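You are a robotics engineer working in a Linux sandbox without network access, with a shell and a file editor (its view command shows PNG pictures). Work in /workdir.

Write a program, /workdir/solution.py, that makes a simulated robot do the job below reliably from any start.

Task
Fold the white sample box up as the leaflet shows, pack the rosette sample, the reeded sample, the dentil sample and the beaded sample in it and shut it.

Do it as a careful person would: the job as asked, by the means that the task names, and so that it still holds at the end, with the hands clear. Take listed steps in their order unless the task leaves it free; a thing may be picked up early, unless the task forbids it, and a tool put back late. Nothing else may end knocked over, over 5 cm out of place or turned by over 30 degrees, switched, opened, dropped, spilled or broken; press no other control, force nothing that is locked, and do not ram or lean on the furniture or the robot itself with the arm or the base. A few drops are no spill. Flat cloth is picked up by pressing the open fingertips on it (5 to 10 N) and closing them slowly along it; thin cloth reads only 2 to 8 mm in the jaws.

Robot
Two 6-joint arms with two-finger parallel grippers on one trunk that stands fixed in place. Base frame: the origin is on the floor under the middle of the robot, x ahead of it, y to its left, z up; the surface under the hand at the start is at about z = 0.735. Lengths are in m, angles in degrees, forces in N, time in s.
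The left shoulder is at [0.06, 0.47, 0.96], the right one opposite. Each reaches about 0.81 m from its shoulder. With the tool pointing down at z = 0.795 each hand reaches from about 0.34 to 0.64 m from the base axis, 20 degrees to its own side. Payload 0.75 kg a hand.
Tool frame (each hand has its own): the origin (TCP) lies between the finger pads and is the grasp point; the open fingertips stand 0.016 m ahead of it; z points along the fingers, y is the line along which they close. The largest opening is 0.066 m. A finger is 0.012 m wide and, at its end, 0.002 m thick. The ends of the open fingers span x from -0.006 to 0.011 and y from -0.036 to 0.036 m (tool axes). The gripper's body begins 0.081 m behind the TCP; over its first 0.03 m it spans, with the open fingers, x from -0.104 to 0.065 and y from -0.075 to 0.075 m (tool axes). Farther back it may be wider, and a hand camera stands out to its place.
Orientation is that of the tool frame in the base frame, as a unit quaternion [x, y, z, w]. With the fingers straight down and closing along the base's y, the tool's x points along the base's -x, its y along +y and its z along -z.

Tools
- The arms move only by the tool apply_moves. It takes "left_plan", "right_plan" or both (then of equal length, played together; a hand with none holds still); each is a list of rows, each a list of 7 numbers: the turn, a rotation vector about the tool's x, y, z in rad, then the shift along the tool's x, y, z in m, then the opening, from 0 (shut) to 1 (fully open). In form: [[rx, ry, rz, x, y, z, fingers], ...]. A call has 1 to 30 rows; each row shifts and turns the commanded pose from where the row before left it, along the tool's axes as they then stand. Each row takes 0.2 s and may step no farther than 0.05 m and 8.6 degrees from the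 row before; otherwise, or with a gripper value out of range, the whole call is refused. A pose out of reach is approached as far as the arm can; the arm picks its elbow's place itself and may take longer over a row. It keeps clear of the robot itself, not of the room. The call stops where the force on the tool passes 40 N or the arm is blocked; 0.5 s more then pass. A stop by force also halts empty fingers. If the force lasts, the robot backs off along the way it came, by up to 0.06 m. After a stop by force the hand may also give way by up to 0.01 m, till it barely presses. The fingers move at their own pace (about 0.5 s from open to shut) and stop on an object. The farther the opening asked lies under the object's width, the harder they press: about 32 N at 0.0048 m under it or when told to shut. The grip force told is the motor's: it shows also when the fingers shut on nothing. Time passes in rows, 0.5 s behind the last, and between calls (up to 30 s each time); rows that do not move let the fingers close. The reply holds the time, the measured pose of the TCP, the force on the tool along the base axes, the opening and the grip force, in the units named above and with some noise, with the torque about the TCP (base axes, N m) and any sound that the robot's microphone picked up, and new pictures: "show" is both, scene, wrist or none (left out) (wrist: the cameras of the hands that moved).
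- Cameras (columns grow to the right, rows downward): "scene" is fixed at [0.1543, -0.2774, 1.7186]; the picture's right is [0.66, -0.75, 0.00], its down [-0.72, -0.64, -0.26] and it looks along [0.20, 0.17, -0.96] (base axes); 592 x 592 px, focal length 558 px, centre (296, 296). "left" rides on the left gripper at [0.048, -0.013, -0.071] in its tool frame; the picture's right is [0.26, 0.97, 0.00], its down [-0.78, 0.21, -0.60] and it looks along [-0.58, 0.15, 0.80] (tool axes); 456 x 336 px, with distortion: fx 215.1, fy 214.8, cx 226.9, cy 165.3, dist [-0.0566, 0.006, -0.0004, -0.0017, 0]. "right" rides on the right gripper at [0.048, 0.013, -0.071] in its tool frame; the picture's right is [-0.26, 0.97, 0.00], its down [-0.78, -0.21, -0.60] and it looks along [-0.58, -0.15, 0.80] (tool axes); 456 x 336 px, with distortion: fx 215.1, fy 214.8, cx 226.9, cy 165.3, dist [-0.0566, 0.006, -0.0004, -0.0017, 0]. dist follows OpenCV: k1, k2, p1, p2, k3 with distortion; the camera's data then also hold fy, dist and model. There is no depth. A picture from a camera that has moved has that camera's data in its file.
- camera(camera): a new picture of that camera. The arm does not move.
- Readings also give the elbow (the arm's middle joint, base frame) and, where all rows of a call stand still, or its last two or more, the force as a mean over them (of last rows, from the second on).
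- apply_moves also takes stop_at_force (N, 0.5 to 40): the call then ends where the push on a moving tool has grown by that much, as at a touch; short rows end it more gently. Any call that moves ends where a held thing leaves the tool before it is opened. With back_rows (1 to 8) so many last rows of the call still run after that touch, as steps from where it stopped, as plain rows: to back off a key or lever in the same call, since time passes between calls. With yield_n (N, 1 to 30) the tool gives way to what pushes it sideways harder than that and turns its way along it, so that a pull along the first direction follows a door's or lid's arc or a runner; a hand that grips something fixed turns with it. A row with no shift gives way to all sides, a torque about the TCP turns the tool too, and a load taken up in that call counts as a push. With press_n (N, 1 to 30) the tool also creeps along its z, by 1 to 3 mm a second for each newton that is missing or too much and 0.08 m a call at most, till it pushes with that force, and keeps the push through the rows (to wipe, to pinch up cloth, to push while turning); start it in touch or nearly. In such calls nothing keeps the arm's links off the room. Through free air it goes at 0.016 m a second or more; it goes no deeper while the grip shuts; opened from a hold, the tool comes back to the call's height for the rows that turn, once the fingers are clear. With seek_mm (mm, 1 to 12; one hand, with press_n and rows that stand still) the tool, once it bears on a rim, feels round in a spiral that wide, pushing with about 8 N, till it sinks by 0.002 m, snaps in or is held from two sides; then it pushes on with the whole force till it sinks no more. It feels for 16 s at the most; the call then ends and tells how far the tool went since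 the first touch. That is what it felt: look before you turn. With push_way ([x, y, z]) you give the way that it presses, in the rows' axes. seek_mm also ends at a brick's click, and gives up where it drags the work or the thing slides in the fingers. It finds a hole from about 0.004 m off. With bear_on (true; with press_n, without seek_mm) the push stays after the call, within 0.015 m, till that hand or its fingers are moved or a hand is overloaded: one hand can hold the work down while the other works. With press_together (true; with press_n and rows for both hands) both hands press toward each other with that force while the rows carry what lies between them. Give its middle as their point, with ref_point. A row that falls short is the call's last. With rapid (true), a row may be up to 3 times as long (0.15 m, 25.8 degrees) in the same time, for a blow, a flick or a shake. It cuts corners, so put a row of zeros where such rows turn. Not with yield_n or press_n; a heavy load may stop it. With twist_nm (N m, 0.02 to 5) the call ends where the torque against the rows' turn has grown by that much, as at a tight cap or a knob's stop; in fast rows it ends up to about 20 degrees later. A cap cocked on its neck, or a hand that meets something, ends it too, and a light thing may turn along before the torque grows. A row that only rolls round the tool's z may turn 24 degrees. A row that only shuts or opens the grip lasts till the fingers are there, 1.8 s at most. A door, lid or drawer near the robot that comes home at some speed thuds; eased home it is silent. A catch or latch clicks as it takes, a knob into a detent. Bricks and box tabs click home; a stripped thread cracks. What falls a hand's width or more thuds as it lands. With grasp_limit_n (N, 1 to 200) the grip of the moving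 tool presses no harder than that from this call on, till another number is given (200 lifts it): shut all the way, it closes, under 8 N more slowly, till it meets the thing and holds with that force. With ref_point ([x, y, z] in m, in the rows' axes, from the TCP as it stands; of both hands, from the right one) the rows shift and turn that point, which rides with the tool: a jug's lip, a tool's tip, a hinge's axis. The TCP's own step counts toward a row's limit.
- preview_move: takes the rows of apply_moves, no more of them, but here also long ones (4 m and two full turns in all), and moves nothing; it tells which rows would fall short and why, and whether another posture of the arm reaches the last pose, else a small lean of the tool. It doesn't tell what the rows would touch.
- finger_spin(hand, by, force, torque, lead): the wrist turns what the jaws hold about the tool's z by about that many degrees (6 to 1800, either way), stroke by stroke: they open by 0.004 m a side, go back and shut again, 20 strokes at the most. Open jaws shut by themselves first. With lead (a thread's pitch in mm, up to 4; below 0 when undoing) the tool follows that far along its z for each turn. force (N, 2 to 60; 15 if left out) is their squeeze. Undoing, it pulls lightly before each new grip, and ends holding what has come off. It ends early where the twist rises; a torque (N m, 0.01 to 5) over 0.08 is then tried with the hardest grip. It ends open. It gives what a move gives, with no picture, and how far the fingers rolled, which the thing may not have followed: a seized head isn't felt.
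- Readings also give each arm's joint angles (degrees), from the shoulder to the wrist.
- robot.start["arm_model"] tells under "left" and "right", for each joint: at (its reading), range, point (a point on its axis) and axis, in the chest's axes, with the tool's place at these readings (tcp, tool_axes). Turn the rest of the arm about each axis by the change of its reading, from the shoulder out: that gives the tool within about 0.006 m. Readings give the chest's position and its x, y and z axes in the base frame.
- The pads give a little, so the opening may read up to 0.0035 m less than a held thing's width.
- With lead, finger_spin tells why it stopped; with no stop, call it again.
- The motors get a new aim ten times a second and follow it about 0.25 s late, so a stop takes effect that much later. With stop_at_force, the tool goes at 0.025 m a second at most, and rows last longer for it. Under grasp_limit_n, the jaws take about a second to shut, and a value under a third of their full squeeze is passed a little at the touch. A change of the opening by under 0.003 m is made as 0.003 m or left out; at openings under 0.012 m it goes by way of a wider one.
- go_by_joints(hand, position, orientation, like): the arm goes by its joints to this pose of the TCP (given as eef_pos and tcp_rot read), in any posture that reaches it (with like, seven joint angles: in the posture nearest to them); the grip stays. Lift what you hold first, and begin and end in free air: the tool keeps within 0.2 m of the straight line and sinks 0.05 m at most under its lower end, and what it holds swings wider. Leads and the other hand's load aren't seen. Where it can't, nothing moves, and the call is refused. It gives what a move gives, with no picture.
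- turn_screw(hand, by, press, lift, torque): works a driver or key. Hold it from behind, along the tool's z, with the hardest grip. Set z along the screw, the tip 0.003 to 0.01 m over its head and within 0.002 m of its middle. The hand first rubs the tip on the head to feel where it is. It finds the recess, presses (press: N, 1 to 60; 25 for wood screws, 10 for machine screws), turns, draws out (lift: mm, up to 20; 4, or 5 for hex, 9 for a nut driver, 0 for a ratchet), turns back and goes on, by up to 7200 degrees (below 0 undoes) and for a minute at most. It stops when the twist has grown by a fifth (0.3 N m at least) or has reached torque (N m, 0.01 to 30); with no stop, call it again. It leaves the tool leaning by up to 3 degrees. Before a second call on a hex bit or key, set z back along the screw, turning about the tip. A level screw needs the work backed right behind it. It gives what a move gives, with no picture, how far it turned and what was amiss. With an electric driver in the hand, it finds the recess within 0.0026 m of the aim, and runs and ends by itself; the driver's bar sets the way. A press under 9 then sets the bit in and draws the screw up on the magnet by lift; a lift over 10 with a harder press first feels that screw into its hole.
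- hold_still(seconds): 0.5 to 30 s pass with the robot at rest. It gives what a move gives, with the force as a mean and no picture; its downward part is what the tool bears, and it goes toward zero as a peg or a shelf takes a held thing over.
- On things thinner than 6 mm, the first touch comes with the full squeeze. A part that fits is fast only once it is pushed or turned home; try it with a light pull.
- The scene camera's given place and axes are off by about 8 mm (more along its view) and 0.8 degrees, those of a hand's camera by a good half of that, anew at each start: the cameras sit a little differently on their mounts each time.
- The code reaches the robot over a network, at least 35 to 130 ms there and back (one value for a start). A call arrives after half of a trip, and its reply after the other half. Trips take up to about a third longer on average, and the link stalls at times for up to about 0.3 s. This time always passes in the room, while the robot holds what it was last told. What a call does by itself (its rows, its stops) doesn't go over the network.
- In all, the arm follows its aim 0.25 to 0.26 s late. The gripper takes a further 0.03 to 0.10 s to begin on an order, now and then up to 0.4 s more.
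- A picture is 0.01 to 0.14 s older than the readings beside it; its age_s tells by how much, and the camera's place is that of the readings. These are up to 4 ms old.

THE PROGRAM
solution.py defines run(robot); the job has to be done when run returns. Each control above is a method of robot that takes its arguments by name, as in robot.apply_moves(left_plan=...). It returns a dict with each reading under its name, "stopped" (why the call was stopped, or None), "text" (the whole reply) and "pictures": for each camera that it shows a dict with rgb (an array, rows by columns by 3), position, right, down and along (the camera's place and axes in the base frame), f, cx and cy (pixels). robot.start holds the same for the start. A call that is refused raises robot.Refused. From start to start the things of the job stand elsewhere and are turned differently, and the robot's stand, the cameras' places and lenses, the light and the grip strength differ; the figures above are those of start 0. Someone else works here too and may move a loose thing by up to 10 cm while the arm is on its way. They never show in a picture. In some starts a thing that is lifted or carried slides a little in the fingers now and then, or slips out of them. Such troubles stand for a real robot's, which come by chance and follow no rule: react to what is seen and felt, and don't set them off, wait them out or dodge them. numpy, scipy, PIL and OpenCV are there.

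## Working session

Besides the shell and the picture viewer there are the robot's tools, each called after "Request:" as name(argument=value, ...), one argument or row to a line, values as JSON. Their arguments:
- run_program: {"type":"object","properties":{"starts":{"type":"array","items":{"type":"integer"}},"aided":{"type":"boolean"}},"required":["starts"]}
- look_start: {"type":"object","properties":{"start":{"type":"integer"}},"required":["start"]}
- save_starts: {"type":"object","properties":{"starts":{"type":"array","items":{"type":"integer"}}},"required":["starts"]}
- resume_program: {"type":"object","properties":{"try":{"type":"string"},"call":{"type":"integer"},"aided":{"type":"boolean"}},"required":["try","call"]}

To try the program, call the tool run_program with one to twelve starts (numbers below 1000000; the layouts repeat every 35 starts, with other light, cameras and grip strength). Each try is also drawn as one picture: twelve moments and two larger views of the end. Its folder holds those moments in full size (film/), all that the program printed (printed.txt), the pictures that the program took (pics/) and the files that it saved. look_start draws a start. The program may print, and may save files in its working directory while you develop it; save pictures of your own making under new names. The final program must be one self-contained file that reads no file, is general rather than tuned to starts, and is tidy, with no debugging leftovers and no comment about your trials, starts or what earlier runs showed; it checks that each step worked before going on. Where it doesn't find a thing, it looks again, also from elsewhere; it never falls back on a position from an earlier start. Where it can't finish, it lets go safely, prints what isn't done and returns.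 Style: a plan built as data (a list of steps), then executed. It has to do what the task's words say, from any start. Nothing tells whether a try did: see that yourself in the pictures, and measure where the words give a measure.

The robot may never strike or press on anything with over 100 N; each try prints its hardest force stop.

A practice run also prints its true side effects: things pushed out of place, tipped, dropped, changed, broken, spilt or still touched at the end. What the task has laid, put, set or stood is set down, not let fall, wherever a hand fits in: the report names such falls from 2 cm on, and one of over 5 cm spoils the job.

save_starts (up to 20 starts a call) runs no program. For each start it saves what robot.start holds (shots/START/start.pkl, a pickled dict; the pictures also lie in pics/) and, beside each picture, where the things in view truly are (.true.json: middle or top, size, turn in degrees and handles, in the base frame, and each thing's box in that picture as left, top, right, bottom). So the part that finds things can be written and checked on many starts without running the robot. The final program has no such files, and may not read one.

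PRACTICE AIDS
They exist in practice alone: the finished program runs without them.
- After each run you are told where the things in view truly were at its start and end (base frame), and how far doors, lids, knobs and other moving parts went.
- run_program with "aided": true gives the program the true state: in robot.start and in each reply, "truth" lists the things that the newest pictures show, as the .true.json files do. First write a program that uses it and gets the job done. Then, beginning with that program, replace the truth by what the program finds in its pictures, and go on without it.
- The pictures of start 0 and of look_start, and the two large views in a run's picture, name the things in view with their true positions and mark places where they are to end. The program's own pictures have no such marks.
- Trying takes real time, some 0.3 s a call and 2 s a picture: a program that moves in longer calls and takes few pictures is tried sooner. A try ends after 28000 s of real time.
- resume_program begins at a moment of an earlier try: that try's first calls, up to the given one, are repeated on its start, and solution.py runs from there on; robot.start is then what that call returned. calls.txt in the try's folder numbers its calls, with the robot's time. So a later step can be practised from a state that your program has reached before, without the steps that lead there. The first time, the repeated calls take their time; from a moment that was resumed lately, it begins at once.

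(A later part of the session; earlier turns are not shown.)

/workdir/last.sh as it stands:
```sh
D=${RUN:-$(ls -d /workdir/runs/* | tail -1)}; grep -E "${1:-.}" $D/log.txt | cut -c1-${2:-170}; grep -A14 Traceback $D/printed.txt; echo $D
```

```bash
cd /workdir; cat src/f_fold.py
```

```text
# -------------------------------------------------------------------------------------- the job

BEHIND_FRONT = Hold(-0.008, 0.028, 14, lean=42, bracket=180)
OVER_LID = (0.07, 0.06)             # the point (v, z) to look at while the lid stands open


def on_lid(wall, lid, along, off=0.0):
    """Point (v, z) so far along the lid from its hinge and so far off its middle plane, inward."""
    return (np.array([BACK, CARD / 2]) + (LID - BACK) * arrow(wall)
            + along * arrow(wall + lid) + off * arrow(wall + lid + 90))


def on_flap(wall, lid, flap, along, off=0.0):
    total = wall + lid + flap
    return on_lid(wall, lid, FLAP - LID) + along * arrow(total) + off * arrow(total + 90)


def on_inner_wall(wall, curl, along, off=0.0):
    """Point (v, z) so far along the inner wall and so far off its middle plane, outward."""
    front = 180 - wall
    return (np.array([FRONT, CARD / 2]) + (FRONT - FOLD) * arrow(front)
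            + (FOLD - INNER) * arrow(front - share_of_top(curl))
            + along * arrow(front - curl) + off * arrow(front - curl + 90))


def between(keys, count):
    """Even steps from each row of keys to the next; count tells how many for a pair."""
    keys = np.array(keys, float)
    return [[start + (end - start) * t for t in steps(0, 1, count(start, end))] for start, end in zip(keys, keys[1:])]


class Job(Bench):
    """The steps of the job. Each looks first, does what is left to do and checks it."""

    def survey(self):
        self.left.start()
        self.right.start()
        self.find_blank()
        self.calibrate(6)

    def clear_bench(self):
        self.left.park()
        if self.tray_home is None:
            self.tray_home = self.look_for_tray()
        self.move_tray(ASIDE)

    def lay_blank(self):
        self.stage(FOR_LEFT_SIDE, self.left)
        self.calibrate(6)

    def pinch_up(self, hand, hinge, edge, outward, width):
        """Start a flat panel's fold: one finger stands behind its crease, the other lifts its edge."""
        azimuth = self.box.yaw + outward
        out, inner = heading(azimuth), -outer_finger(azimuth)
        wide = width + 0.014
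        level = np.degrees(0.0021 / wide)
        way = Way(self.box.at(*edge, CARD) - out * (width + 0.008), leaning(azimuth, level), wide, inner)
        hand.travel(way.shifted(UP * 0.03), grasp_limit_n=14)
        hand.move(way.shifted(UP * 0.005), stride=0.008, free=True)
        hand.settle(0.001)
        hand.move(replace(way, rows=3), replace(way, force=-UP * 4, rows=2))
        way = way.shifted(out * 0.006, opening=width + 0.002, force=-UP * 4, rows=4)
        hand.move(way)
        way = replace(way, force=-UP * 10, rows=2)
        hand.move(way)
        way = replace(way, squeeze=True, rows=4)
        hand.move(way)
        with suppress(Trouble):
            hand.move(*(replace(way, axes=leaning(azimuth, lean), rows=1) for lean in steps(level, -42, 18)))
            hand.order = hand.opening / WIDEST
            hand.move(replace(way, axes=leaning(azimuth, -42), opening=hand.opening + 0.004,
                              force=np.zeros(3), squeeze=False, rows=2))
        hand.order = hand.opening / WIDEST
        free = hand.aimed()
        hand.move(free.shifted(UP * 0.004, rows=2), free.shifted(UP * 0.04 - out * 0.01, axes=leaning(azimuth, -28), rows=4))
        self.box = self.box.folded({hinge: 18})

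    def start_fold(self, station, hand, hinge, edge, outward, width):
        """Pinch a panel up till its edge stands high enough for a finger to get under it."""
        self.stage(station, hand)
        for _ in range(4):
            if self.look(hand, edge[1] * 0.6, twice=True)[hinge] > 9:
                return
            self.pinch_up(hand, hinge, edge, outward, width)
        raise Trouble(f"the {hinge} stays flat")

    def start_side(self, sign):
        station, hand = (FOR_SIDES, self.right) if sign > 0 else (FOR_LEFT_SIDE, self.left)
        self.start_fold(station, hand, f"{SIDES[sign]} side", (sign * 0.139, 0), 90 - 90 * sign, 0.048)

    @staticmethod
    def sweep(hand, crease, outward, top, seconds):
        """Get a finger under a started panel and sweep it well past its place, since card springs back."""
        out, toward = heading(outward), 90 * hand.sign

        def way(angle, radius=0.038, push=0.0):
            radial, normal = (arrow(a) @ [out, UP] for a in (angle, angle + 90))
            return Way(crease + radial * radius - normal * CARD / 2, leaning(toward, 44), 0.02, outer_finger(toward),
                       normal * push, 1)

        hand.approach(way(0, 0.06).shifted(UP * 0.008, rows=0), 0.026)
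        hand.move(way(0, 0.04).shifted(UP * 0.0055, rows=4))
        hand.move(*(way(angle, push=2.5) for angle in np.linspace(16, top, top // 6 + 1)))
        hand.settle(0.0015)
        hand.rig.wait(seconds)
        hand.extra = np.zeros(6)
        hand.move(*(way(angle) for angle in steps(top, top / 2, 7)), replace(way(top / 2, 0.068), rows=3))

    def fold_side(self, sign):
        hand, hinge = self.right if sign > 0 else self.left, f"{SIDES[sign]} side"
        self.stage(FOR_SIDES, hand, Hold(0, 0, 9))
        box = self.look(hand, 0)
        self.box = box.folded({hinge: 86, **{f"{SIDES[sign]} {end} ear": -10 for end in ("front", "back")}})
        self.sweep(hand, box.at(sign * SIDE, 0, CARD / 2), box.yaw + 90 - 90 * sign, 144, 12)
        self.expect(hinge, 78, hand, 0)

    def expect(self, hinge, least, *viewpoint):
        angle = self.look(*viewpoint, twice=True)[hinge]
        if angle < least:
            raise Trouble(f"the {hinge} stands at {angle:.0f} degrees")

    def roll_panel(self, hand, way, start, top, force, back=0.04, seconds=12):
        """Take a free panel by its faces, swing it round its crease, hold it there and ease it back."""
        self.grip(hand, way(start), 0.04, back, force)
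        hand.move(*(way(angle) for angle in steps(start, top, (top - start) / 6.3)))
        self.check_grip(hand)
        self.rig.wait(seconds)
        hand.move(*(way(angle) for angle in steps(top, 0.6 * top, 8)))
        self.check_grip(hand)
        self.let_go(hand, way(0.6 * top), 0.016, back + 0.005)

    def fold_ear(self, sign, end):
        hand, hinge = self.left if end > 0 else self.right, f"{SIDES[sign]} {'back' if end > 0 else 'front'} ear"
        self.stage(FOR_FRONT, hand, Hold(0, -0.145 if end > 0 else 0.15, 8))
        box = self.look(hand, 0.07 * end)
        self.box = box.folded({hinge: 45})

        def way(angle, jaw):
            azimuth = box.yaw + end * (90 + sign * angle)
            return Way(box.at(sign * SIDE, end * EAR, 0.031) + heading(azimuth) * 0.036, tool(azimuth + jaw), rows=1)

        jaw = max((90, -90), key=lambda jaw: min(20, hand.margin([way(a, jaw) for a in range(-10, 147, 12)])) - jaw / 90)
        self.roll_panel(hand, lambda angle: way(angle, jaw), box[hinge], 146, 8, 0.035)
        self.box = box.folded({hinge: 87})

    def start_front(self):
        self.start_fold(FOR_FRONT, self.right, "inner wall", (0, -0.170), -90, 0.045)

    def break_front(self):
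        """Loosen the creases along the front wall's top; stiff, they would push the ears in and not bend."""
        hand = self.right
        self.stage(FOR_FRONT, hand, Hold(0, -0.084, 12, lean=35))
        box = self.look(hand, -0.05)
        self.sweep(hand, box.at(0, FOLD - 0.005, 0.004), box.yaw - 90, 120, 8)
        self.box = box.folded({"inner wall": 68})
        self.expect("inner wall", 45, hand, -0.05)

    def lift_front(self):
        """Take the inner wall and stand the front wall up by it; that sinks half way back."""
        hand, top = self.right, 86
        self.stage(FOR_FRONT, hand, BEHIND_FRONT)
        box = self.look(hand, -0.05, twice=True)
        start = box["front wall"]
        if start > 38:
            return

        def way(wall):
            curl = min(box["inner wall"], 106 - wall)
            return Way(box.at(0.036, *on_inner_wall(wall, curl, 0.024)), leaning(box.yaw - 90, 90 - wall - curl), rows=1)

        self.roll_panel(hand, way, start, top, 12)
        self.box = box.folded({"front wall": 50, "inner wall": 48})
        self.expect("front wall", 38, hand, -0.05)

    def roll_front(self):
        """One finger rolls the inner wall over the ears while the other pushes the front wall upright."""
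        hand, u = self.right, 0.05
        self.stage(FOR_FRONT, hand, BEHIND_FRONT)
        box = self.box
        toward = box.yaw - 90
        outer = outer_finger(toward)

        def way(wall, curl, push=2):
            points = 180 - wall - curl
            tip = on_inner_wall(wall, curl, 0.03, CARD / 2) - 0.002 * arrow(60) * np.clip(points / 90, 0, 1)
            span = tip - [FRONT, CARD / 2] - 0.024 * arrow(180 - wall) - CARD / 2 * arrow(270 - wall)
            lean = np.clip(np.degrees(np.arctan2(span[1], span[0])), 0, 60)
            return Way(box.at(u, *tip), leaning(toward, lean), min(np.linalg.norm(span), 0.056), -outer,
                       box.way(0, *arrow(points - 90)) * push, 1)

        keys = [(45, 35), (60, 90), (88, 105), (90, 135), (90, 160)]
        hand.travel(way(*keys[0], 0), grasp_limit_n=30)
        hand.settle(0.002)
        for part in between(keys, lambda start, end: 12):
            hand.move(*(way(*key) for key in part))
        self.box = box.folded({"front wall": 90, "inner wall": 180, "left front ear": 90, "right front ear": 90})
        astride = Way(box.at(u, FRONT - CARD / 2, 0.022), leaning(toward, 0), 0.026, outer, rows=2)
        hand.move(astride, grasp_limit_n=200)
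        low = astride.shifted(-UP * 0.013, force=-UP * 3, rows=5)
        hand.move(low)
        hand.move(replace(low, opening=0.018, force=np.zeros(3), rows=2),
                  replace(low, opening=0.0095, force=np.zeros(3), squeeze=True, rows=4))
        self.rig.wait(3)
        self.check_grip(hand, 0.0095)

    def lock_front(self):
        """While the right hand keeps the double wall together, the left presses its tabs into the base."""
        left, right = self.left, self.right
        holding, clicks = right.aimed(), self.rig.clicks
        right.move(replace(holding, rows=2), grasp_limit_n=4)
        left.press(self.box.at(-0.06, -0.0675, 0.053), tool(130, 30), 12)
        self.rig.wait(4)
        self.let_go(right, holding, 0.03, 0.06)
        right.park()
        if self.rig.clicks < clicks + 2:
            left.move(replace(left.aimed(), force=-UP * 17, rows=4))
            self.rig.wait(4)
        left.park()
        self.expect("front wall", 80, right, -0.02)
        if self.rig.clicks < clicks + 2:
            raise Trouble("the tabs have not clicked home")
        self.box = self.box.folded({"front wall": 90, "inner wall": 180})

    def start_flap(self):
        self.start_fold(FOR_LID, self.left, "lid flap", (0, 0.290), 90, 0.038)

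    def under_lid(self, tip, lean, push, wall_and_lid):
        """Shut fingers that push the lid from behind, at a point (v, z)."""
        return Way(self.box.at(0, *tip), leaning(self.box.yaw + 90, lean), rows=1,
                   force=self.box.way(0, *arrow(wall_and_lid + 90)) * push)

    def raise_back(self):
        """Get under the flap and lift the lid till the back wall is upright; it sinks half way back."""
        hand = self.left
        self.stage(FOR_LID, hand, Hold(0, -0.01, 10))
        box = self.look(hand, 0.15)

        def way(wall, lid, flap, lean, depth, push=1.5):
            tip = on_flap(wall, lid, flap, 0.038, -0.0035) - depth * arrow(max(wall + lid + flap, 108 - lean))
            return self.under_lid(np.maximum(tip, [0, 0.004]), lean, push, wall + lid)

        hand.approach(replace(self.under_lid((0.302, 0.007), 45, 0, 0), rows=0), 0.027, grasp_limit_n=30)
        hand.move(replace(self.under_lid((0.285, 0.004), 45, 0, 0), rows=4))
        keys = [(0, 0, 18, 45, 0.006), (2, 2, 22, 45, 0.014), (8, 5, 24, 55, 0.024), (20, 7, 24, 62, 0.026),
                (50, 8, 22, 62, 0.024), (88, 9, 22, 55, 0.022)]
        self.box = box.folded({"back wall": 43, "lid flap": 22})
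        for part in between(keys, lambda start, end: max(5, (end - start)[:2].sum() / 2)):
            hand.move(*(way(*key) for key in part))
        self.rig.wait(10)
        hand.move(*(way(*key, push=0) for key in between([keys[-1], (35, 0, 18, 62, 0.02)], lambda *_: 16)[0]))
        hand.move(hand.aimed().backed(0.05))
        self.expect("back wall", 30, hand, *OVER_LID)

    def look_at_lid(self):
        return self.look(self.left, *OVER_LID, twice=True)

    def fold_wing(self, sign):
        hand, hinge = self.left, f"{SIDES[sign]} lid wing"
        self.stage(FOR_LID, hand, Hold(0, -0.01, 10))
        for top in (162, 166, None):
            box = self.look_at_lid()
            if box[hinge] > 85:
                return
            if not top:
                raise Trouble(f"the {hinge} stands at {box[hinge]:.0f} degrees")
            slope = box["back wall"] + box["lid"]
            along, inward, outward = box.way(0, *arrow(slope)), box.way(0, *arrow(slope + 90)), box.way(sign, 0)
            crease = box.at(sign * WING, *on_lid(box["back wall"], box["lid"], 0.221 - LID))

            def way(angle, jaw):
                radial, normal = (arrow(a) @ [outward, inward] for a in (angle, angle + 90))
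                fingers = -(arrow(8) @ [along, radial])
                return Way(crease + radial * 0.037, np.column_stack([np.cross(normal * jaw, fingers), normal * jaw, fingers]), rows=1)

            jaw = max((1, -1), key=lambda jaw: hand.margin([way(angle, jaw) for angle in range(0, top + 1, 11)]))
            self.roll_panel(hand, lambda angle: way(angle, jaw), box[hinge], top, 30)
            self.box = box.folded({hinge: 88})

    def fold_flap(self):
        """The flap is left short of square, so that it will press on the front wall and hold the lid."""
        hand = self.left
        self.stage(FOR_LID, hand, Hold(0, -0.01, 10))
        for top in (101, 104, None):
            box = self.look_at_lid()
            start = box["lid flap"]
            if start > 52:
                return
            if not top:
                raise Trouble(f"the lid flap stands at {start:.0f} degrees")

            def way(flap):
                wall = box["back wall"] - 10 * np.clip((flap - start) / (top - start), 0, 1)
                return Way(box.at(0, *on_flap(wall, box["lid"], flap, 0.024)),
                           leaning(box.yaw + 90, 90 - wall - box["lid"] - flap), rows=1)

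            self.roll_panel(hand, way, start, top, 10, seconds=8)
            self.box = box.folded({"lid flap": 59, "back wall": box["back wall"] - 7})

    def look_for_sample(self, name):
        """Find a sample on the tray or near it, then look at it from straight above."""
        tray, box = np.append(self.tray[:2], TABLE), self.box.at(0, 0)
        for point, distance in ((tray, 0.3), (tray, 0.42), ((tray + box) / 2, 0.4), (box - [0, 0.12, 0], 0.36)):
            view = self.view_of(self.right, point, distance, 22)
            pose, score = find_sample(view, name, point, 0.2)
            if score > 0.45:
                above = stance(np.append(pose[:2], TABLE), tool(90, 22, 0), 0.23)
                pose, score = find_sample(self.picture(self.right, above), name, pose, 0.03)
                if score > 0.55:
                    return pose
        raise Trouble(f"the {name} sample is not to be seen")

    def pack(self, name):
        hand, kind = self.right, SAMPLES[name]
        self.stage(FOR_LID, hand)
        width, height = kind.size[1], 0.004
        slot = Way(self.box.at(*kind.slot, CARD + height), tool(self.box.yaw + 180))
        pose = self.look_for_sample(name)
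        jaw = 150 if kind.rounded else 135 + wrap(2 * (pose[2] + 90 - 135)) / 2
        way = Way(np.append(pose[:2], TABLE + TRAY_FLOOR + height), tool(jaw))
        self.grip(hand, way, width + 0.02, 0.035, 20, width)
        low = way.shifted(UP * 0.026)
        near = slot.shifted(self.box.way(0, -0.14 - kind.slot[1], 0.027))
        hand.move(low, near, stride=0.03, free=True)
        self.check_grip(hand, width)
        hand.move(near.shifted(UP * 0.035), slot.shifted(UP * 0.062), free=True)
        hand.settle()
        self.check_grip(hand, width)
        hand.move(slot.shifted(UP * 0.006), stride=0.012, free=True)
        hand.settle()
        hand.move(replace(slot, rows=3), replace(slot, force=-UP * 2, rows=2))
        self.check_grip(hand, width)
        self.let_go(hand, slot, width + 0.008, 0.065)

    def on_top(self, wall, lid, push=2.0, off=0.0):
        """One finger on the lid; as that comes down, the other one moves to stand behind the back wall."""
        total = wall + lid
        lean, opening = np.interp(total, [25, 50, 100, 125], [66, 62, 52, 45]), 0
        tip = on_lid(wall, lid, 0.05, -CARD / 2 - off) + 0.002 * arrow(-lean) * np.clip((170 - total) / 80, 0, 1)
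        if total > 118:
            behind = BACK + 0.0025 - tip[0]
            lean = min(lean, np.degrees(np.arctan2(tip[1] - 0.032, behind)))
            opening = min(behind / arrow(lean)[0], (total - 118) * 0.0022)
        return replace(self.under_lid(tip, lean, push, total), opening=opening, finger=-outer_finger(self.box.yaw + 90))

    def lower_lid(self, *keys, push=2.0, stride=2.5):
        for part in between(keys, lambda start, end: (end - start).sum() / stride):
            self.left.move(*(self.on_top(*key, push) for key in part))

    def shut(self):
        left, right = self.left, self.right
        self.stage(FOR_LID, left, Hold(0, -0.070, 8, WALL_TOP, 50))
        wall = self.look_at_lid()["back wall"] - 3
        box = self.box

        def scoop(wall, lid, lean):
            tip = on_lid(wall, lid, 0.135, -0.0035) - 0.02 * arrow(max(wall + lid, 108 - lean))
            return self.under_lid(tip, lean, 1.5, wall + lid)

        first = replace(scoop(wall, 0, 60), force=np.zeros(3), rows=0)
        left.travel(first.shifted(box.way(0, 0.06)), self.headroom, grasp_limit_n=200)
        left.move(first, stride=0.012, free=True)
        left.settle(0.002)
        left.move(*(scoop(*key) for key in between([(wall, 0, 60), (55, 3, 62)], lambda a, b: (b - a)[0] / 2)[0]),
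                  replace(self.on_top(55, 3), rows=6))
        self.lower_lid((55, 3), (70, 4), (89, 15), (89, 40), (89, 60))
        axes = leaning(box.yaw - 90, 45)

        def tuck(lid, flap, push=3.0):
            return Way(box.at(0, *on_flap(90, lid, flap, 0.03, -0.0035)), axes, rows=1,
                       force=box.way(0, *arrow(lid - 90)) * push)

        right.lift(0.01)
        right.move(Way(box.at(0, -0.11, 0.066), axes, rows=3), Way(box.at(0, -0.115, 0.095), axes, rows=3))
        self.lower_lid((89, 60), (89, 68))
        right.move(replace(tuck(68, 38, 0), rows=4), free=True)
        right.settle(0.0015)
        right.move(*(tuck(np.interp(flap, [60, 104], [68, 73]), flap, np.interp(flap, [50, 70], [0, 3]))
                     for flap in steps(38, 104, 15)))
        self.rig.together([self.on_top(89, lid) for lid in steps(68, 79, 8)],
                          [tuck(73, 104).shifted(-UP * z) for z in steps(0, 0.002, 8)])
        right.move(Way(box.at(0, -0.075, 0.06), axes, rows=3), Way(box.at(0, -0.12, 0.09), axes, rows=3))
        self.lower_lid((89, 79), (90, 89), push=4, stride=1)
        self.rig.wait(12)
        left.move(self.on_top(90, 89, 0, 0.004).shifted(box.way(0, 0.004), rows=2))
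        left.move(left.aimed().shifted(UP * 0.05))
        self.box = box.folded({"back wall": 89, "lid": 92, "lid flap": 88})
        self.park()
        self.rig.wait(5)
        self.expect("lid", 84, right, 0, 0.04)

    def push_box_away(self):
        """Push the shut box along by its front till the tray's place is free."""
        hand = self.right
        self.left.park()
        for _ in range(3):
            box = self.look(hand, 0, 0.04)
            way = self.tray_home[1] + 0.16 - box.at(0, FRONT)[1]
            if way < 0.01:
                return
            start = Way(box.at(0, FRONT - 0.014, 0.02), tool(box.yaw + 180, 35, box.yaw - 90), WIDEST)
            hand.approach(start)
            hand.move(start.shifted(box.way(0, way + 0.008)), stride=0.01)
            self.box = box.placed(box.pose + box.way(0, way))
        raise Trouble("the box is in the tray's way")

    def return_tray(self):
        self.move_tray(self.tray_home)

    def recover(self):
        """Open on whatever is held, draw back along the fingers and park."""
        for hand in sorted((self.left, self.right), key=lambda hand: hand.pressing):
            with suppress(Trouble, self.rig.robot.Refused):
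                if not hand.parked and not hand.pressing and hand.opening > 0.0008:
                    self.let_go(hand, hand.aimed(), min(WIDEST, hand.opening + 0.012), 0.02)
            with suppress(Trouble, self.rig.robot.Refused):
                hand.park(self.headroom)


# A step names the hinges that it leaves in doubt, and how many steps to go back if it fails.
Step = namedtuple("Step", "name action arguments loose back", defaults=((), {}, 0))
TRIES = 3
ROLL = {"front wall": (0, 96), "inner wall": (0, 180)}
COVER = {"back wall": (0, 90), "lid flap": (-24, 96)}

PLAN = [
    Step("find the blank and calibrate the arms", Job.survey),
    Step("draw the tray aside", Job.clear_bench),
    Step("lay the blank between the arms", Job.lay_blank),
    *(Step(f"start the {SIDES[sign]} side", Job.start_side, (sign,), {f"{SIDES[sign]} side": (0, 96)})
      for sign in (-1, 1)),
    *(Step(f"fold up the {SIDES[sign]} side", Job.fold_side, (sign,), {f"{SIDES[sign]} side": (0, 96)})
      for sign in (-1, 1)),
    *(Step(f"fold in the {SIDES[sign]} {name} ear", Job.fold_ear, (sign, end), {f"{SIDES[sign]} {name} ear": (-24, 24)})
      for name, end in (("front", -1), ("back", 1)) for sign in (1, -1)),
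    Step("start the front wall", Job.start_front, loose={"inner wall": (0, 96)}),
    Step("loosen the front wall's creases", Job.break_front, loose={"inner wall": (0, 96)}, back=1),
    Step("stand the front wall up", Job.lift_front, loose=ROLL),
    Step("roll the front wall over", Job.roll_front, loose=ROLL, back=1),
    Step("lock the front wall's tabs", Job.lock_front, loose=ROLL, back=2),
    Step("get at the lid's edge", Job.start_flap, loose=COVER),
    Step("raise the back wall", Job.raise_back, loose=COVER, back=1),
    *(Step(f"fold the {SIDES[sign]} wing", Job.fold_wing, (sign,), {**COVER, f"{SIDES[sign]} lid wing": (0, 105)})
      for sign in (1, -1)),
    Step("fold the lid's flap", Job.fold_flap, loose=COVER),
    *(Step(f"pack the {name} sample", Job.pack, (name,)) for name in SAMPLES),
    Step("shut the box", Job.shut, loose={"back wall": (0, 96), "lid": (0, 96)}),
    Step("make room for the tray", Job.push_box_away),
    Step("put the tray back", Job.return_tray),
]


def attempt(job, step):
    job.loose = step.loose
    try:
        step.action(job, *step.arguments)
        return True
    except (Trouble, job.rig.robot.Refused) as trouble:
        print(f"{step.name}: {trouble}")
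        job.recover()
        return False


def run(robot):
    job, number, failures = Job(robot), 0, Counter()
    while number < len(PLAN) and failures[number] < TRIES:
        if attempt(job, PLAN[number]):
            number += 1
        else:
            failures[number] += 1
            number -= PLAN[number].back if failures[number] < TRIES else 0
    job.park()
    if number < len(PLAN):
        print("Not done:", "; ".join(step.name for step in PLAN[number:]))
    else:
        print("The box is folded, packed and shut.")
```

```bash
cd /workdir; sh last.sh '^(==|SEE|BAD|TROUBLE|gauge|TRAY|CAL)' 220; cat devrun.py
```

```text
== 13 stand the front wall up call 384 t812 real0
== 14 roll the front wall over call 414 t884 real127
TROUBLE
== 13 stand the front wall up call 424 t920 real187
== 14 roll the front wall over call 454 t972 real272
== 15 lock the front wall's tabs call 466 t1008 real344
== 16 get at the lid's edge call 486 t1043 real410
== 17 raise the back wall call 533 t1128 real540
== 18 fold the right wing call 565 t1197 real677
== 19 fold the left wing call 589 t1258 real805
== 20 fold the lid's flap call 609 t1311 real911
== 21 pack the rosette sample call 630 t1358 real1002
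== 22 pack the reeded sample call 658 t1402 real1080
== 23 pack the dentil sample call 683 t1444 real1146
== 24 pack the beaded sample call 709 t1487 real1219
== 25 shut the box call 736 t1529 real1281
== 26 make room for the tray call 784 t1634 real1471
== 27 put the tray back call 797 t1670 real1524
== end call 813 t1700 real1568
/workdir/runs/040_start6
"dev wrapper: logs, saves views and state, resumes"
import sys,os,glob,pickle,traceback,time,importlib.util,shutil,numpy as np
np.set_printoptions(precision=1,suppress=True,linewidth=200)
def load():
    shutil.copy('/workdir/main.py','main_used.py')
    sp=importlib.util.spec_from_file_location('main','main_used.py'); M=importlib.util.module_from_spec(sp); sys.modules['main']=M; sp.loader.exec_module(M); return M
class Proxy:
    def __init__(s,r): s._r=r; s.start=r.start; s.Refused=r.Refused; s.n=0; s.T={}; s.fresh=set(); s.job=None; s.f=open('log.txt','w'); s.jf=open('joints.pkl','wb'); s.upd(r.start); s.last=''; s.t=r.start.get('time_s',0)
    def upd(s,o):
        s.fresh=set()
        for t in o.get('truth',[]): n=t['name'].replace('white sample box','').strip() or 'box'; s.T[n]=t; s.fresh.add(n)
    def log(s,*a): print(*a,file=s.f,flush=True)
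    def truth(s):
        ab=lambda n:''.join(w[0] for w in n.split()); b=s.T.get('box')
        if not b: return ''
        now={ab(n):round(t['now']) for n,t in s.T.items() if 'now' in t}; now['@']=f"{b['centre'][0]:.3f},{b['centre'][1]:.3f},{b['yaw']:.0f}"+(f",t{b['tilt']}" if b['tilt'] else '')
        for n,t in s.T.items():
            if 'sample' in n: now[n[:3] if n[0]!='s' else 'tray']=f"{t['centre'][0]:.3f},{t['centre'][1]:.3f},{t['centre'][2]:.3f},{t['yaw']:.0f}"+(f",t{t['tilt']}" if t['tilt'] else '')
        old=s.last or {}; s.last=now
        return ' '.join(f'{k}={v}' for k,v in now.items() if old.get(k,0)!=v)
    def __getattr__(s,name):
        def call(**kw):
            o=getattr(s._r,name)(**kw); s.n+=1; s.upd(o); s.t=o.get('time_s',s.t)
            if name!='camera':
                fr=[f for f in traceback.extract_stack() if f.filename.endswith('main_used.py') and f.name not in('play','move','attempt','run','wait')]
                txt=f"{s.n} {'>'.join(f.name for f in fr[-3:])}:{fr[-1].lineno if fr else ''}"
                if s.job:
                    rig=s.job.rig; keep=rig.reply; rig.reply=o
                    for h in(rig.left,rig.right):
                        if h.side+'_plan' in kw: txt+=f" {h.side[0].upper()} e{(h.fingertip()-h.fingertip(h.aim))*1e3} F{np.round(h.reading('contact_force')).astype(int)} op{h.opening*1e3:.1f}/{h.reading('finger_force'):.0f}"
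                    pickle.dump((s.n,[f.name for f in fr],[dict(side=h.side,moved=h.side+'_plan' in kw,aim=h.aim,drift=h.drift,sent=h.sent,q=h.joints(),force=h.force,F=h.reading('contact_force'),tip=h.tip) for h in(rig.left,rig.right)]),s.jf); s.jf.flush()
                    rig.reply=keep
                s.log(txt,'|',s.truth(),*(['STOP',o['stopped'][:110]] if o.get('stopped') else []),*[l[:260] for l in o['text'].split('\n') if 'heard' in l or 'short' in l])
            return o
        return call
def go(robot,cheat=False,until=None,skip=0,tweak=None,tries=2):
    M=load(); P=Proxy(robot); os.makedirs('views',exist_ok=True); os.makedirs('state',exist_ok=True); first=0
    k=os.path.basename(os.getcwd()).split('start')[1].split('_')[0]
    if robot.start.get('time_s',0)>0:
        c=[f for f in sorted(glob.glob(f'/workdir/runs/*_start{k}/state/*.pkl')) if abs(float(f.split('_')[-1][:-4])-robot.start['time_s'])<.06]
        first,P.n,P.T,job=pickle.load(open(c[-1],'rb')); job.rig.robot=P; P.log('restored',c[-1]); first+=skip
        for a,v in vars(M.Job(type('R',(),{'start':pickle.load(open(f'/workdir/shots/0/start.pkl','rb'))}))).items(): vars(job).setdefault(a,v)
    else: job=M.Job(P)
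    P.job=job
    a=job.box.angles
    if 'wall top' in a: a['inner wall']+=a.pop('wall top')
    def truebox(b):
        t=P.T['box']; g=getattr(job,'gauge',np.zeros(3)); return M.Box(*(np.r_[t['centre'][:2],t['yaw']]+g),{**b.angles,**{n:x['now']+(P.T.get('wall top',{'now':0})['now'] if n=='inner wall' else 0) for n,x in P.T.items() if 'now' in x}})
    pic=M.Bench.picture; V=M.View.__init__
    def init(s,picture,hand=None): V(s,picture,hand); s.raw=picture
    M.View.__init__=init
    def dump(view,kind,*more):
        h=view.hand; pickle.dump((view.raw,h and (h.side,view.joints,h.true,h.mount),P.T,P.fresh,*more),open(f'views/{P.n:04d}_{kind}.pkl','wb'))
    rb=M.Bench.read_box
    def read_box(s,views):
        doubtful=s.loose if len(views)>1 else {}; dump(views[-1],'box',(s.box.pose,s.box.angles),doubtful,[(v.raw,(v.hand.side,v.joints,v.hand.true,v.hand.mount)) for v in views[:-1]]); fit=rb(s,views); b=fit.box
        txt=f"  SEE {P.n} n{fit.matched} a{fit.agreement:.2f} {b.x:.3f},{b.y:.3f},{b.yaw:.1f} "+' '.join(f'{n}={b[n]:.0f}' for n in doubtful)
        if 'box' in P.T:
            t=truebox(b); e=np.r_[(b.pose-t.pose)[:2]*1e3,M.wrap(b.yaw-t.yaw),[b[n]-t[n] for n in doubtful]]; txt+=f' err{e}'
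            if np.abs(e).max()>5 or fit.matched<60 or fit.agreement<.65:
                txt+=' BAD'
                if cheat: fit=fit._replace(box=M.Box(*t.pose,{**s.box.angles,**{n:t[n] for n in doubtful}}),matched=200,agreement=1)
        P.log(txt); return fit
    M.Bench.read_box=read_box
    ft,fs=M.find_tray,M.find_sample
    def find_tray(view,*a):
        dump(view,'tray',a); p,sc=ft(view,*a); t=P.T.get('sample tray'); P.log(f'  TRAY {P.n} {p*[1e3,1e3,1]} s{sc:.2f}',t and (p[:2]-t['centre'][:2])*1e3); return p,sc
    def find_sample(view,name,*a):
        dump(view,name,a); p,sc=fs(view,name,*a); t=P.T.get(name+' sample'); P.log(f'  {name} {P.n} {p*[1e3,1e3,1]} s{sc:.2f}',t and ((p[:2]-t['centre'][:2])*1e3,round(M.wrap(2*(p[2]-t['yaw']))/2))); return p,sc
    M.find_tray,M.find_sample=find_tray,find_sample
    ca=M.Bench.calibrate
    def calibrate(s,n):
        try: ca(s,n)
        finally:
            c=s.calibration
            if c.shots:
                if 'box' in P.T: s.gauge=s.box.pose-np.r_[P.T['box']['centre'][:2],P.T['box']['yaw']]; s.gauge[2]=M.wrap(s.gauge[2]); P.log('  gauge',s.gauge*[1e3,1e3,1])
                P.log('  CAL',c.solve()[1].round(),s.box.pose*[1e3,1e3,1])
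                for h,e in zip(c.hands,c.errors.reshape(2,18)*c.SPREAD): P.log('  ',h.side,np.degrees(e[:6]),'foot',e[6:9]*1e3,np.degrees(e[9:11]),'cam',h.mount[:3]*1e3,np.degrees(h.mount[3:]),'sag',np.degrees(h.sag).round(2).tolist())
    M.Bench.calibrate=calibrate
    if tweak: tweak(M,job,P)
    t0=time.time()
    i=first; fails=M.Counter()
    while i<(until or len(M.PLAN)):
        step=M.PLAN[i]
        rig=job.rig; keep=rig.reply; rig.robot=None; rig.reply={a:b for a,b in keep.items() if a not in('pictures','truth')}
        shots=job.calibration.shots
        if i>2: job.calibration.shots=[]
        for sh in job.calibration.shots:
            for a in('colour','card','wood','raw','edges','normals','trees'): vars(sh[0]).pop(a,None)
        pickle.dump((i,P.n,P.T,job),open(f'state/{i:02d}_{P.n}_{P.t:.1f}.pkl','wb')); rig.robot=P; rig.reply=keep
        P.log(f'== {i} {step.name} call {P.n} t{P.t:.0f} real{time.time()-t0:.0f}')
        if M.attempt(job,step): i+=1; continue
        fails[i]+=1; P.log('TROUBLE')
        if fails[i]>=tries: print('FAILED',i,step.name); P.log('FAILED'); return
        i-=step.back
    if until is None: job.park(); print('done')
    else:
        rig=job.rig; rig.robot=None; rig.reply={a:b for a,b in rig.reply.items() if a not in('pictures','truth')}; job.calibration.shots=[]
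        pickle.dump((until,P.n,P.T,job),open(f'state/{until:02d}_{P.n}_{P.t:.1f}.pkl','wb'))
    P.log(f'== end call {P.n} t{P.t:.0f} real{time.time()-t0:.0f}')
```

```bash
cd /workdir; awk '/^== 14/,/^== 16/' runs/040_start6/log.txt | cut -c1-210; echo ......; awk '/^== 25/,/^== 26/' runs/040_start6/log.txt | cut -c1-230
```

```text
== 14 roll the front wall over call 414 t884 real127
415 roll_front>travel:330 R e[ 0.1 -0.6  0.1] F[-8 -6  8] op55.6/0 | 
416 roll_front:1314 R e[-0.7 -0.4 -1.2] F[-8 -6  8] op46.9/0 | fw=60 wt=9 iw=83
417 roll_front:1314 R e[-0.3 -3.5 -1.6] F[ -9 -11   9] op41.3/0 | fw=79 wt=12 lfe=89 iw=102
418 roll_front:1314 R e[ 1.  -1.8 -0.2] F[-10 -11   6] op31.5/1 | rs=89 fw=86 ls=89 rfe=89 iw=123
419 roll_front:1314 R e[0.9 1.5 3.4] F[6 6 2] op21.9/2 | fw=90 rfe=90 wt=13 lfe=90 iw=136 STOP stopped in row 8 (right hand): the held thing left the tool; the commanded pose is now the measured one
420 recover>park>travel:330 L e[-13.5 -87.9 -26.1] F[ 0 -2 -9] op45.0/0 | 
421 recover>park>travel:330 L e[ 3.  -0.7  5.5] F[ 2 -3 -9] op66.0/0 | 
422 recover>let_go:1094 R e[1.3 2.3 3.1] F[11 13 -5] op34.0/2 | rbe=86 fw=86 rfe=89 wt=10 lfe=89 iw=125 @=0.358,-0.006,0
423 recover>let_go:1095 R e[ 2.5  4.  13. ] F[ 2  4 -7] op34.2/2 | bw=2 fw=83 iw=120 @=0.359,-0.008,0,t7
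424 recover>park>travel:330 R e[ 0.6 -1.5  3.3] F[10  8  2] op66.0/0 | bw=0 fw=52 lbe=86 wt=6 iw=81 @=0.359,0.010,2
TROUBLE
== 13 stand the front wall up call 424 t920 real187
425 view_of>picture>travel:330 L e[ 2.7 -0.3  8.2] F[-12  15  -6] op66.0/0 | rs=88 rfe=88 lfe=87
426 look>view_of>picture:914 | 
  SEE 427 n368 a0.97 0.353,0.011,1.8  err[-0.2 -1.1 -0.2]
428 park>park>travel:330 L e[ 2.4 -1.9  3.8] F[12 -9  0] op66.0/0 | 
429 carry>grip>travel:330 R e[ 5.2  0.8 12.3] F[2 3 5] op30.0/0 | 
430 stage>carry>grip:1078 R e[ 5.9  1.4 11.6] F[1 2 5] op30.0/0 | 
431 carry>grip>settle:311 R e[ 3.5 -2.6 -2. ] F[-2 -4  3] op30.0/0 | 
432 carry>grip>settle:311 R e[ 0.6 -2.1 -2.2] F[ -6 -17   3] op30.0/0 | 
433 carry>grip>settle:311 R e[-0.4 -0.2 -0.7] F[ -6 -16   2] op30.0/0 | 
434 stage>carry>grip:1080 R e[-1.2  1.9  0.1] F[ -5 -12   3] op1.9/33 | ls=90 @=0.357,0.009,2
435 lift_front>stage>carry:1069 R e[-0.7  2.5 -0. ] F[-2 -6  2] op2.3/11 | @=0.359,-0.009,1
436 stage>carry>settle:311 R e[-0.4  2.3  0. ] F[ 7 18 -5] op2.3/11 | @=0.359,-0.010,0
437 stage>carry>settle:311 R e[-0.1  0.7  0.2] F[ 6 18 -6] op2.3/11 | @=0.359,-0.012,0
438 stage>carry>let_go:1094 R e[ 3.   2.8 10.3] F[ 6 16 -6] op16.4/0 | fw=51 ls=89 @=0.360,-0.012,0
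439 stage>carry>let_go:1095 R e[ 2.3  1.3 10.9] F[ 0 -1 -8] op16.4/0 | 
440 park>park>travel:330 R e[ 2.  -0.1  4.5] F[10  8  0] op65.9/0 | 
441 view_of>picture>travel:330 L e[1.9 0.6 4.7] F[-12  15  -5] op66.0/0 | 
442 look>view_of>picture:914 | 
  SEE 443 n347 a0.98 0.355,-0.010,0.1  err[ 0.6 -0.6  0.1]
444 stage>press>travel:330 L e[-10.7  43.  101.2] F[ 11 -10  -5] op8.0/0 | 
445 stage>press>travel:330 L e[ 2.  -1.7  4.9] F[-7  9  7] op0.0/24 | 
446 lift_front>stage>press:343 L e[ 0.6 -3.1  4.6] F[-7 10  6] op0.0/24 | 
447 stage>press>settle:311 L e[ 1.6 -1.  -0.2] F[-2  3  4] op0.0/23 | 
448 lift_front>stage>press:345 L e[ 1.9 -1.6 -0.1] F[-4  5 25] op0.0/23 | 
449 view_of>picture>travel:330 R e[-0.6 -2.8 10. ] F[-10 -14  -4] op65.9/0 | 
450 look>view_of>picture:914 | 
452 view_of>picture>travel:330 R e[-1.1 -0.8  7.8] F[14  8 -2] op65.9/0 | 
453 look>view_of>picture:914 | 
  SEE 454 n511 a0.94 0.356,-0.010,0.3 front wall=49 inner wall=90 err[ 1.3 -0.6  0.3 -2.7  2.9]
== 14 roll the front wall over call 454 t972 real272
455 roll_front>travel:330 R e[ 1.6  1.8 10.4] F[-8 -5  7] op56.9/0 | 
456 roll_front>settle:311 R e[2.5 1.8 0.6] F[-10  -5   6] op56.9/0 | 
457 roll_front>settle:311 R e[-0.7  0.8 -1.8] F[ 6  4 -9] op56.9/0 | 
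458 roll_front>settle:311 R e[-0.3 -0.2 -0.1] F[  5   4 -10] op56.9/0 | 
459 roll_front:1314 R e[-0.5 -0.3 -3.6] F[-9 -8  7] op45.0/0 | fw=59 wt=7 iw=93
460 roll_front:1314 R e[ 4.3 -4.5 -4.4] F[-10 -10   5] op42.3/2 | fw=74 wt=9 lfe=88 iw=111
461 roll_front:1314 R e[ 5.3 -1.4 -0.3] F[-13 -12   5] op30.6/5 | rs=90 fw=85 ls=90 rfe=89 wt=8 lfe=89 iw=126 @=0.361,-0.012,0
462 roll_front:1314 R e[5.9 1.1 2. ] F[-10  -6   3] op20.9/6 | fw=90 rfe=90 wt=12 lfe=90 iw=138
463 roll_front:1317 R e[ 8.5 -0.1  4.3] F[-4 -6  6] op26.3/1 | rs=89 fw=89 wt=11 iw=132
464 roll_front:1319 R e[7.8 0.7 2. ] F[-2 -1  8] op26.9/4 | fw=90 ls=89 wt=16 iw=136
465 roll_front:1320 R e[7.4 0.8 0.1] F[  7   8 -10] op8.7/21 | rs=90 fw=91 ls=90 wt=55 iw=124
466 roll_front:1322 | wt=58 iw=122
== 15 lock the front wall's tabs call 466 t1008 real344
467 lock_front:1329 R e[7.2 0.7 0.2] F[ 10  13 -10] op9.6/5 | fw=90 iw=120
468 press>travel>lift:356 L e[ 1.3 -1.5  0.5] F[-2  2 -8] op0.0/23 | 
469 lock_front>press>travel:330 L e[-8.2 13.7 29.5] F[-5 16  3] op0.0/24 | 
470 lock_front>press>travel:330 L e[ 2.6 -0.6  5. ] F[-6 16  3] op0.0/23 | 
471 lock_front>press:343 L e[ 2.5 -0.5  3.4] F[ 0 -3  5] op0.0/23 | @=0.362,-0.012,0
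472 lock_front>press>settle:311 L e[ 2.6 -0.5  1. ] F[ 1 -6  5] op0.0/23 | @=0.362,-0.012,0,t1
473 lock_front>press>settle:311 L e[-0.2 -0.6 -0.5] F[-6 17  4] op0.0/24 | 
474 lock_front>press:345 L e[ 1.3 -1.9  0.5] F[ 2 -6 22] op0.0/23 | wt=60
475 lock_front:1331 | wt=73 iw=107
476 lock_front>let_go:1094 R e[5.9 2.5 8.7] F[ 8 11 -9] op30.2/0 | fw=91 wt=80 iw=99 @=0.361,-0.012,0 heard: click, click
477 lock_front>let_go:1095 R e[ 4.7  1.7 11.6] F[ 0 -3 -8] op30.2/0 | 
478 lock_front>park>travel:330 R e[ 0.1 -0.5  4.7] F[10  8  1] op65.9/0 | fw=90
479 park>travel>lift:356 L e[ 0.9 -0.5 -3.8] F[-2  3 -8] op0.0/24 | @=0.361,-0.010,0
480 lock_front>park>travel:330 L e[ 0.3 -0.8 -0.7] F[12 -8 -2] op65.9/0 | 
481 view_of>picture>travel:330 R e[ 2.9 -0.4  9.2] F[-10 -16  -4] op65.9/0 | 
482 look>view_of>picture:914 | 
484 view_of>picture>travel:330 R e[ 1.2 -0.1  6.6] F[14  9 -2] op65.9/0 | 
485 look>view_of>picture:914 | 
  SEE 486 n595 a0.99 0.357,-0.008,-0.1 front wall=90 inner wall=86 err[  0.9  -0.6  -0.1   0.7 -92.7] BAD
== 16 get at the lid's edge call 486 t1043 real410
......
== 25 shut the box call 736 t1529 real1281
737 park>park>travel:330 R e[-0.1  1.4 -0.5] F[0 1 6] op66.0/0 | 
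738 view_of>picture>travel:330 R e[-1.  -1.6 -1. ] F[-11 -16  -4] op66.0/0 | 
739 look>view_of>picture:914 | 
  SEE 740 n274 a0.99 0.352,-0.064,0.1  err[ 0.7 -3.6  0.1]
741 stage>press>travel:330 R e[-0.7  3.   2.3] F[-8 -6  6] op0.0/20 | 
742 shut>stage>press:343 R e[-0.2  3.9  3.4] F[-6 -5  6] op0.0/21 | 
743 stage>press>settle:311 R e[-0.   5.1  4.5] F[ 9  4 -8] op0.0/20 | 
744 stage>press>settle:311 R e[-1.4  1.9  0.9] F[ 9  5 -9] op0.0/20 | 
745 stage>press>settle:311 R e[-1.7 -0.4 -1. ] F[  9   5 -10] op0.0/20 | 
746 stage>press>settle:311 R e[ 0.6 -0.4  0.6] F[ 1 -1 -8] op0.0/20 | 
747 shut>stage>press:345 R e[ -4.4  -4.3 -13.6] F[-4 -3  6] op0.0/20 | 
748 view_of>picture>travel:330 L e[0.5 0.7 2.3] F[-15  21 -10] op66.0/0 | 
749 look>view_of>picture:914 | 
751 view_of>picture>travel:330 L e[1.4 0.9 0. ] F[ 18 -10   3] op66.0/0 | 
752 look>view_of>picture:914 | 
  SEE 753 n673 a0.99 0.352,-0.064,0.0 back wall=30 lid=4 err[ 0.6 -3.4  0.  -4.3  4.3]
754 shut>travel:330 L e[-1.9 -0.4  2.3] F[-9  3  7] op0.0/26 | 
755 shut:1480 L e[-0.7  1.8  1. ] F[-9  5  8] op0.0/26 | 
756 shut>settle:311 L e[ 1.  -0.4 -1.3] F[-10   5   6] op0.0/26 | 
757 shut:1482 L e[ 0.2 -5.   3.6] F[-9  9  6] op0.0/25 | bw=59 l=2 lf=56 @=0.357,-0.065,0 ros=0.377,-0.094,0.747,-162 ree=0.353,-0.034,0.747,-91 den=0.404,-0.037,0.747,-90 bea=0.310,-0.094,0.747,-90
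758 shut>lower_lid:1466 L e[ 0.  -3.5  2.1] F[-1  4 -9] op0.0/26 | bw=72 @=0.357,-0.066,0 ros=0.378,-0.095,0.747,-162 ree=0.353,-0.035,0.747,-91 den=0.404,-0.038,0.747,-90 bea=0.310,-0.095,0.747,-90
759 shut>lower_lid:1466 L e[ 0.8 -2.   1.7] F[-8 14  5] op0.0/26 | bw=91 l=12 ros=0.377,-0.095,0.747,-162 ree=0.353,-0.036,0.747,-91
760 shut>lower_lid:1466 L e[ 1.7 -3.2  3. ] F[-4  7  7] op24.7/0 | rbe=90 l=37 lbe=90 wt=78 iw=101 @=0.357,-0.067,0 ros=0.378,-0.096,0.747,-162 den=0.404,-0.039,0.747,-90 bea=0.310,-0.096,0.747,-90
761 shut>lower_lid:1466 L e[ 3.3 -6.7 20.5] F[-13  22  24] op60.0/0 | rbe=100 l=43 lbe=100 @=0.358,-0.069,0 ros=0.379,-0.098,0.747,-162 ree=0.355,-0.038,0.747,-91 den=0.405,-0.041,0.747,-90 bea=0.312,-0.098,0.747,-90
762 shut>lift:356 R e[ -0.   -9.9 -12.7] F[ -3 -16  -9] op0.0/20 | rbe=103 fw=91 rfe=91 lbe=104 lfe=91 @=0.359,-0.069,0 ros=0.380,-0.098,0.747,-162 ree=0.356,-0.038,0.747,-91 den=0.406,-0.042,0.747,-89 bea=0.313,-0.098,0.747,-90
763 shut:1492 R e[-0.   0.6 -0.3] F[ 9  7 -8] op0.0/20 | fw=90 wt=77 iw=102 @=0.359,-0.070,0 ros=0.380,-0.099,0.747,-162 ree=0.356,-0.039,0.747,-91 den=0.407,-0.043,0.747,-89 bea=0.313,-0.099,0.747,-90
764 shut>lower_lid:1466 L e[ 5.  -8.9 21. ] F[-12  14  19] op59.8/0 | l=49 lbe=103 @=0.360,-0.070,0 ros=0.381,-0.099,0.747,-162 ree=0.356,-0.040,0.747,-91 bea=0.314,-0.099,0.747,-90
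765 shut:1494 R e[-0.4  4.1  1.9] F[-9 -6  5] op0.0/21 | rfe=90 ros=0.381,-0.100,0.747,-162 den=0.407,-0.044,0.747,-89 bea=0.314,-0.100,0.747,-90
766 shut>settle:311 R e[3.3 3.4 0.8] F[ 8  4 -6] op0.0/20 | @=0.360,-0.071,0 ree=0.357,-0.040,0.747,-91
767 shut>settle:311 R e[ 1.2  1.2 -1. ] F[10  7 -9] op0.0/20 | den=0.407,-0.044,0.747,-90
768 shut>settle:311 R e[ 0.5 -0.2  1.1] F[10  7 -8] op0.0/20 | 
769 shut:1496 R e[-3.   2.5  1.4] F[-8 -8  5] op0.0/20 | rbe=102 lbe=102 lfe=90 @=0.360,-0.072,0 ros=0.381,-0.101,0.747,-162 ree=0.357,-0.041,0.747,-91 den=0.407,-0.045,0.747,-90 bea=0.314,-0.101,0.747,-90
770 shut>together:432 L e[ 6.2 -7.6 21.6] F[-12  19  17] op58.3/0 R e[-1.1  0.2 -2.3] F[ -5 -11   2] op0.0/21 | bw=86 rbe=89 l=63 lbe=89 lf=45 @=0.361,-0.071,0 ros=0.382,-0.101,0.747,-162 ree=0.358,-0.041,0.747,-91 den=0.408,-0.04
771 shut:1500 R e[-2.1 -0.9 -0.5] F[10  5 -9] op0.0/21 | bw=88 l=61 @=0.361,-0.072,0
772 shut>lower_lid:1466 L e[ 5.8 -9.4 21.5] F[-8 14 18] op57.0/0 | bw=87 l=71 @=0.361,-0.071,0
773 shut:1502 | bw=88 @=0.361,-0.072,0 ree=0.357,-0.041,0.747,-91 den=0.408,-0.045,0.747,-89
774 shut:1503 L e[  5.  -10.6  21.1] F[ 12 -16   2] op57.7/0 | bw=84 l=70
775 shut:1504 L e[ 2.2 -3.   3.4] F[ -2   3 -10] op58.0/0 | bw=78 l=53 @=0.360,-0.074,1 ros=0.382,-0.103,0.747,-162 ree=0.357,-0.043,0.747,-90 den=0.407,-0.046,0.747,-89 bea=0.315,-0.103,0.747,-89
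776 park>park>travel:330 L e[-0.  -0.9 -0.6] F[12 -8 -1] op64.0/0 | rs=89 rbe=87 lbe=87
777 park>park>travel:330 R e[ 0.9  0.3 -0.3] F[  1   0 -10] op66.0/0 | l=41 lf=46
778 shut:1507 | 
779 view_of>picture>travel:330 R e[-0.5 -1.9  0. ] F[-11 -14  -6] op66.0/0 | 
780 look>view_of>picture:914 | 
782 view_of>picture>travel:330 R e[-1.1 -0.6 -1.2] F[16  8 -1] op66.0/0 | 
783 look>view_of>picture:914 | 
  SEE 784 n507 a0.78 0.356,-0.076,0.8 back wall=2 lid=87 err[  1.6  -3.7  -0.2 -76.5  45.7] BAD
== 26 make room for the tray call 784 t1634 real1471
```

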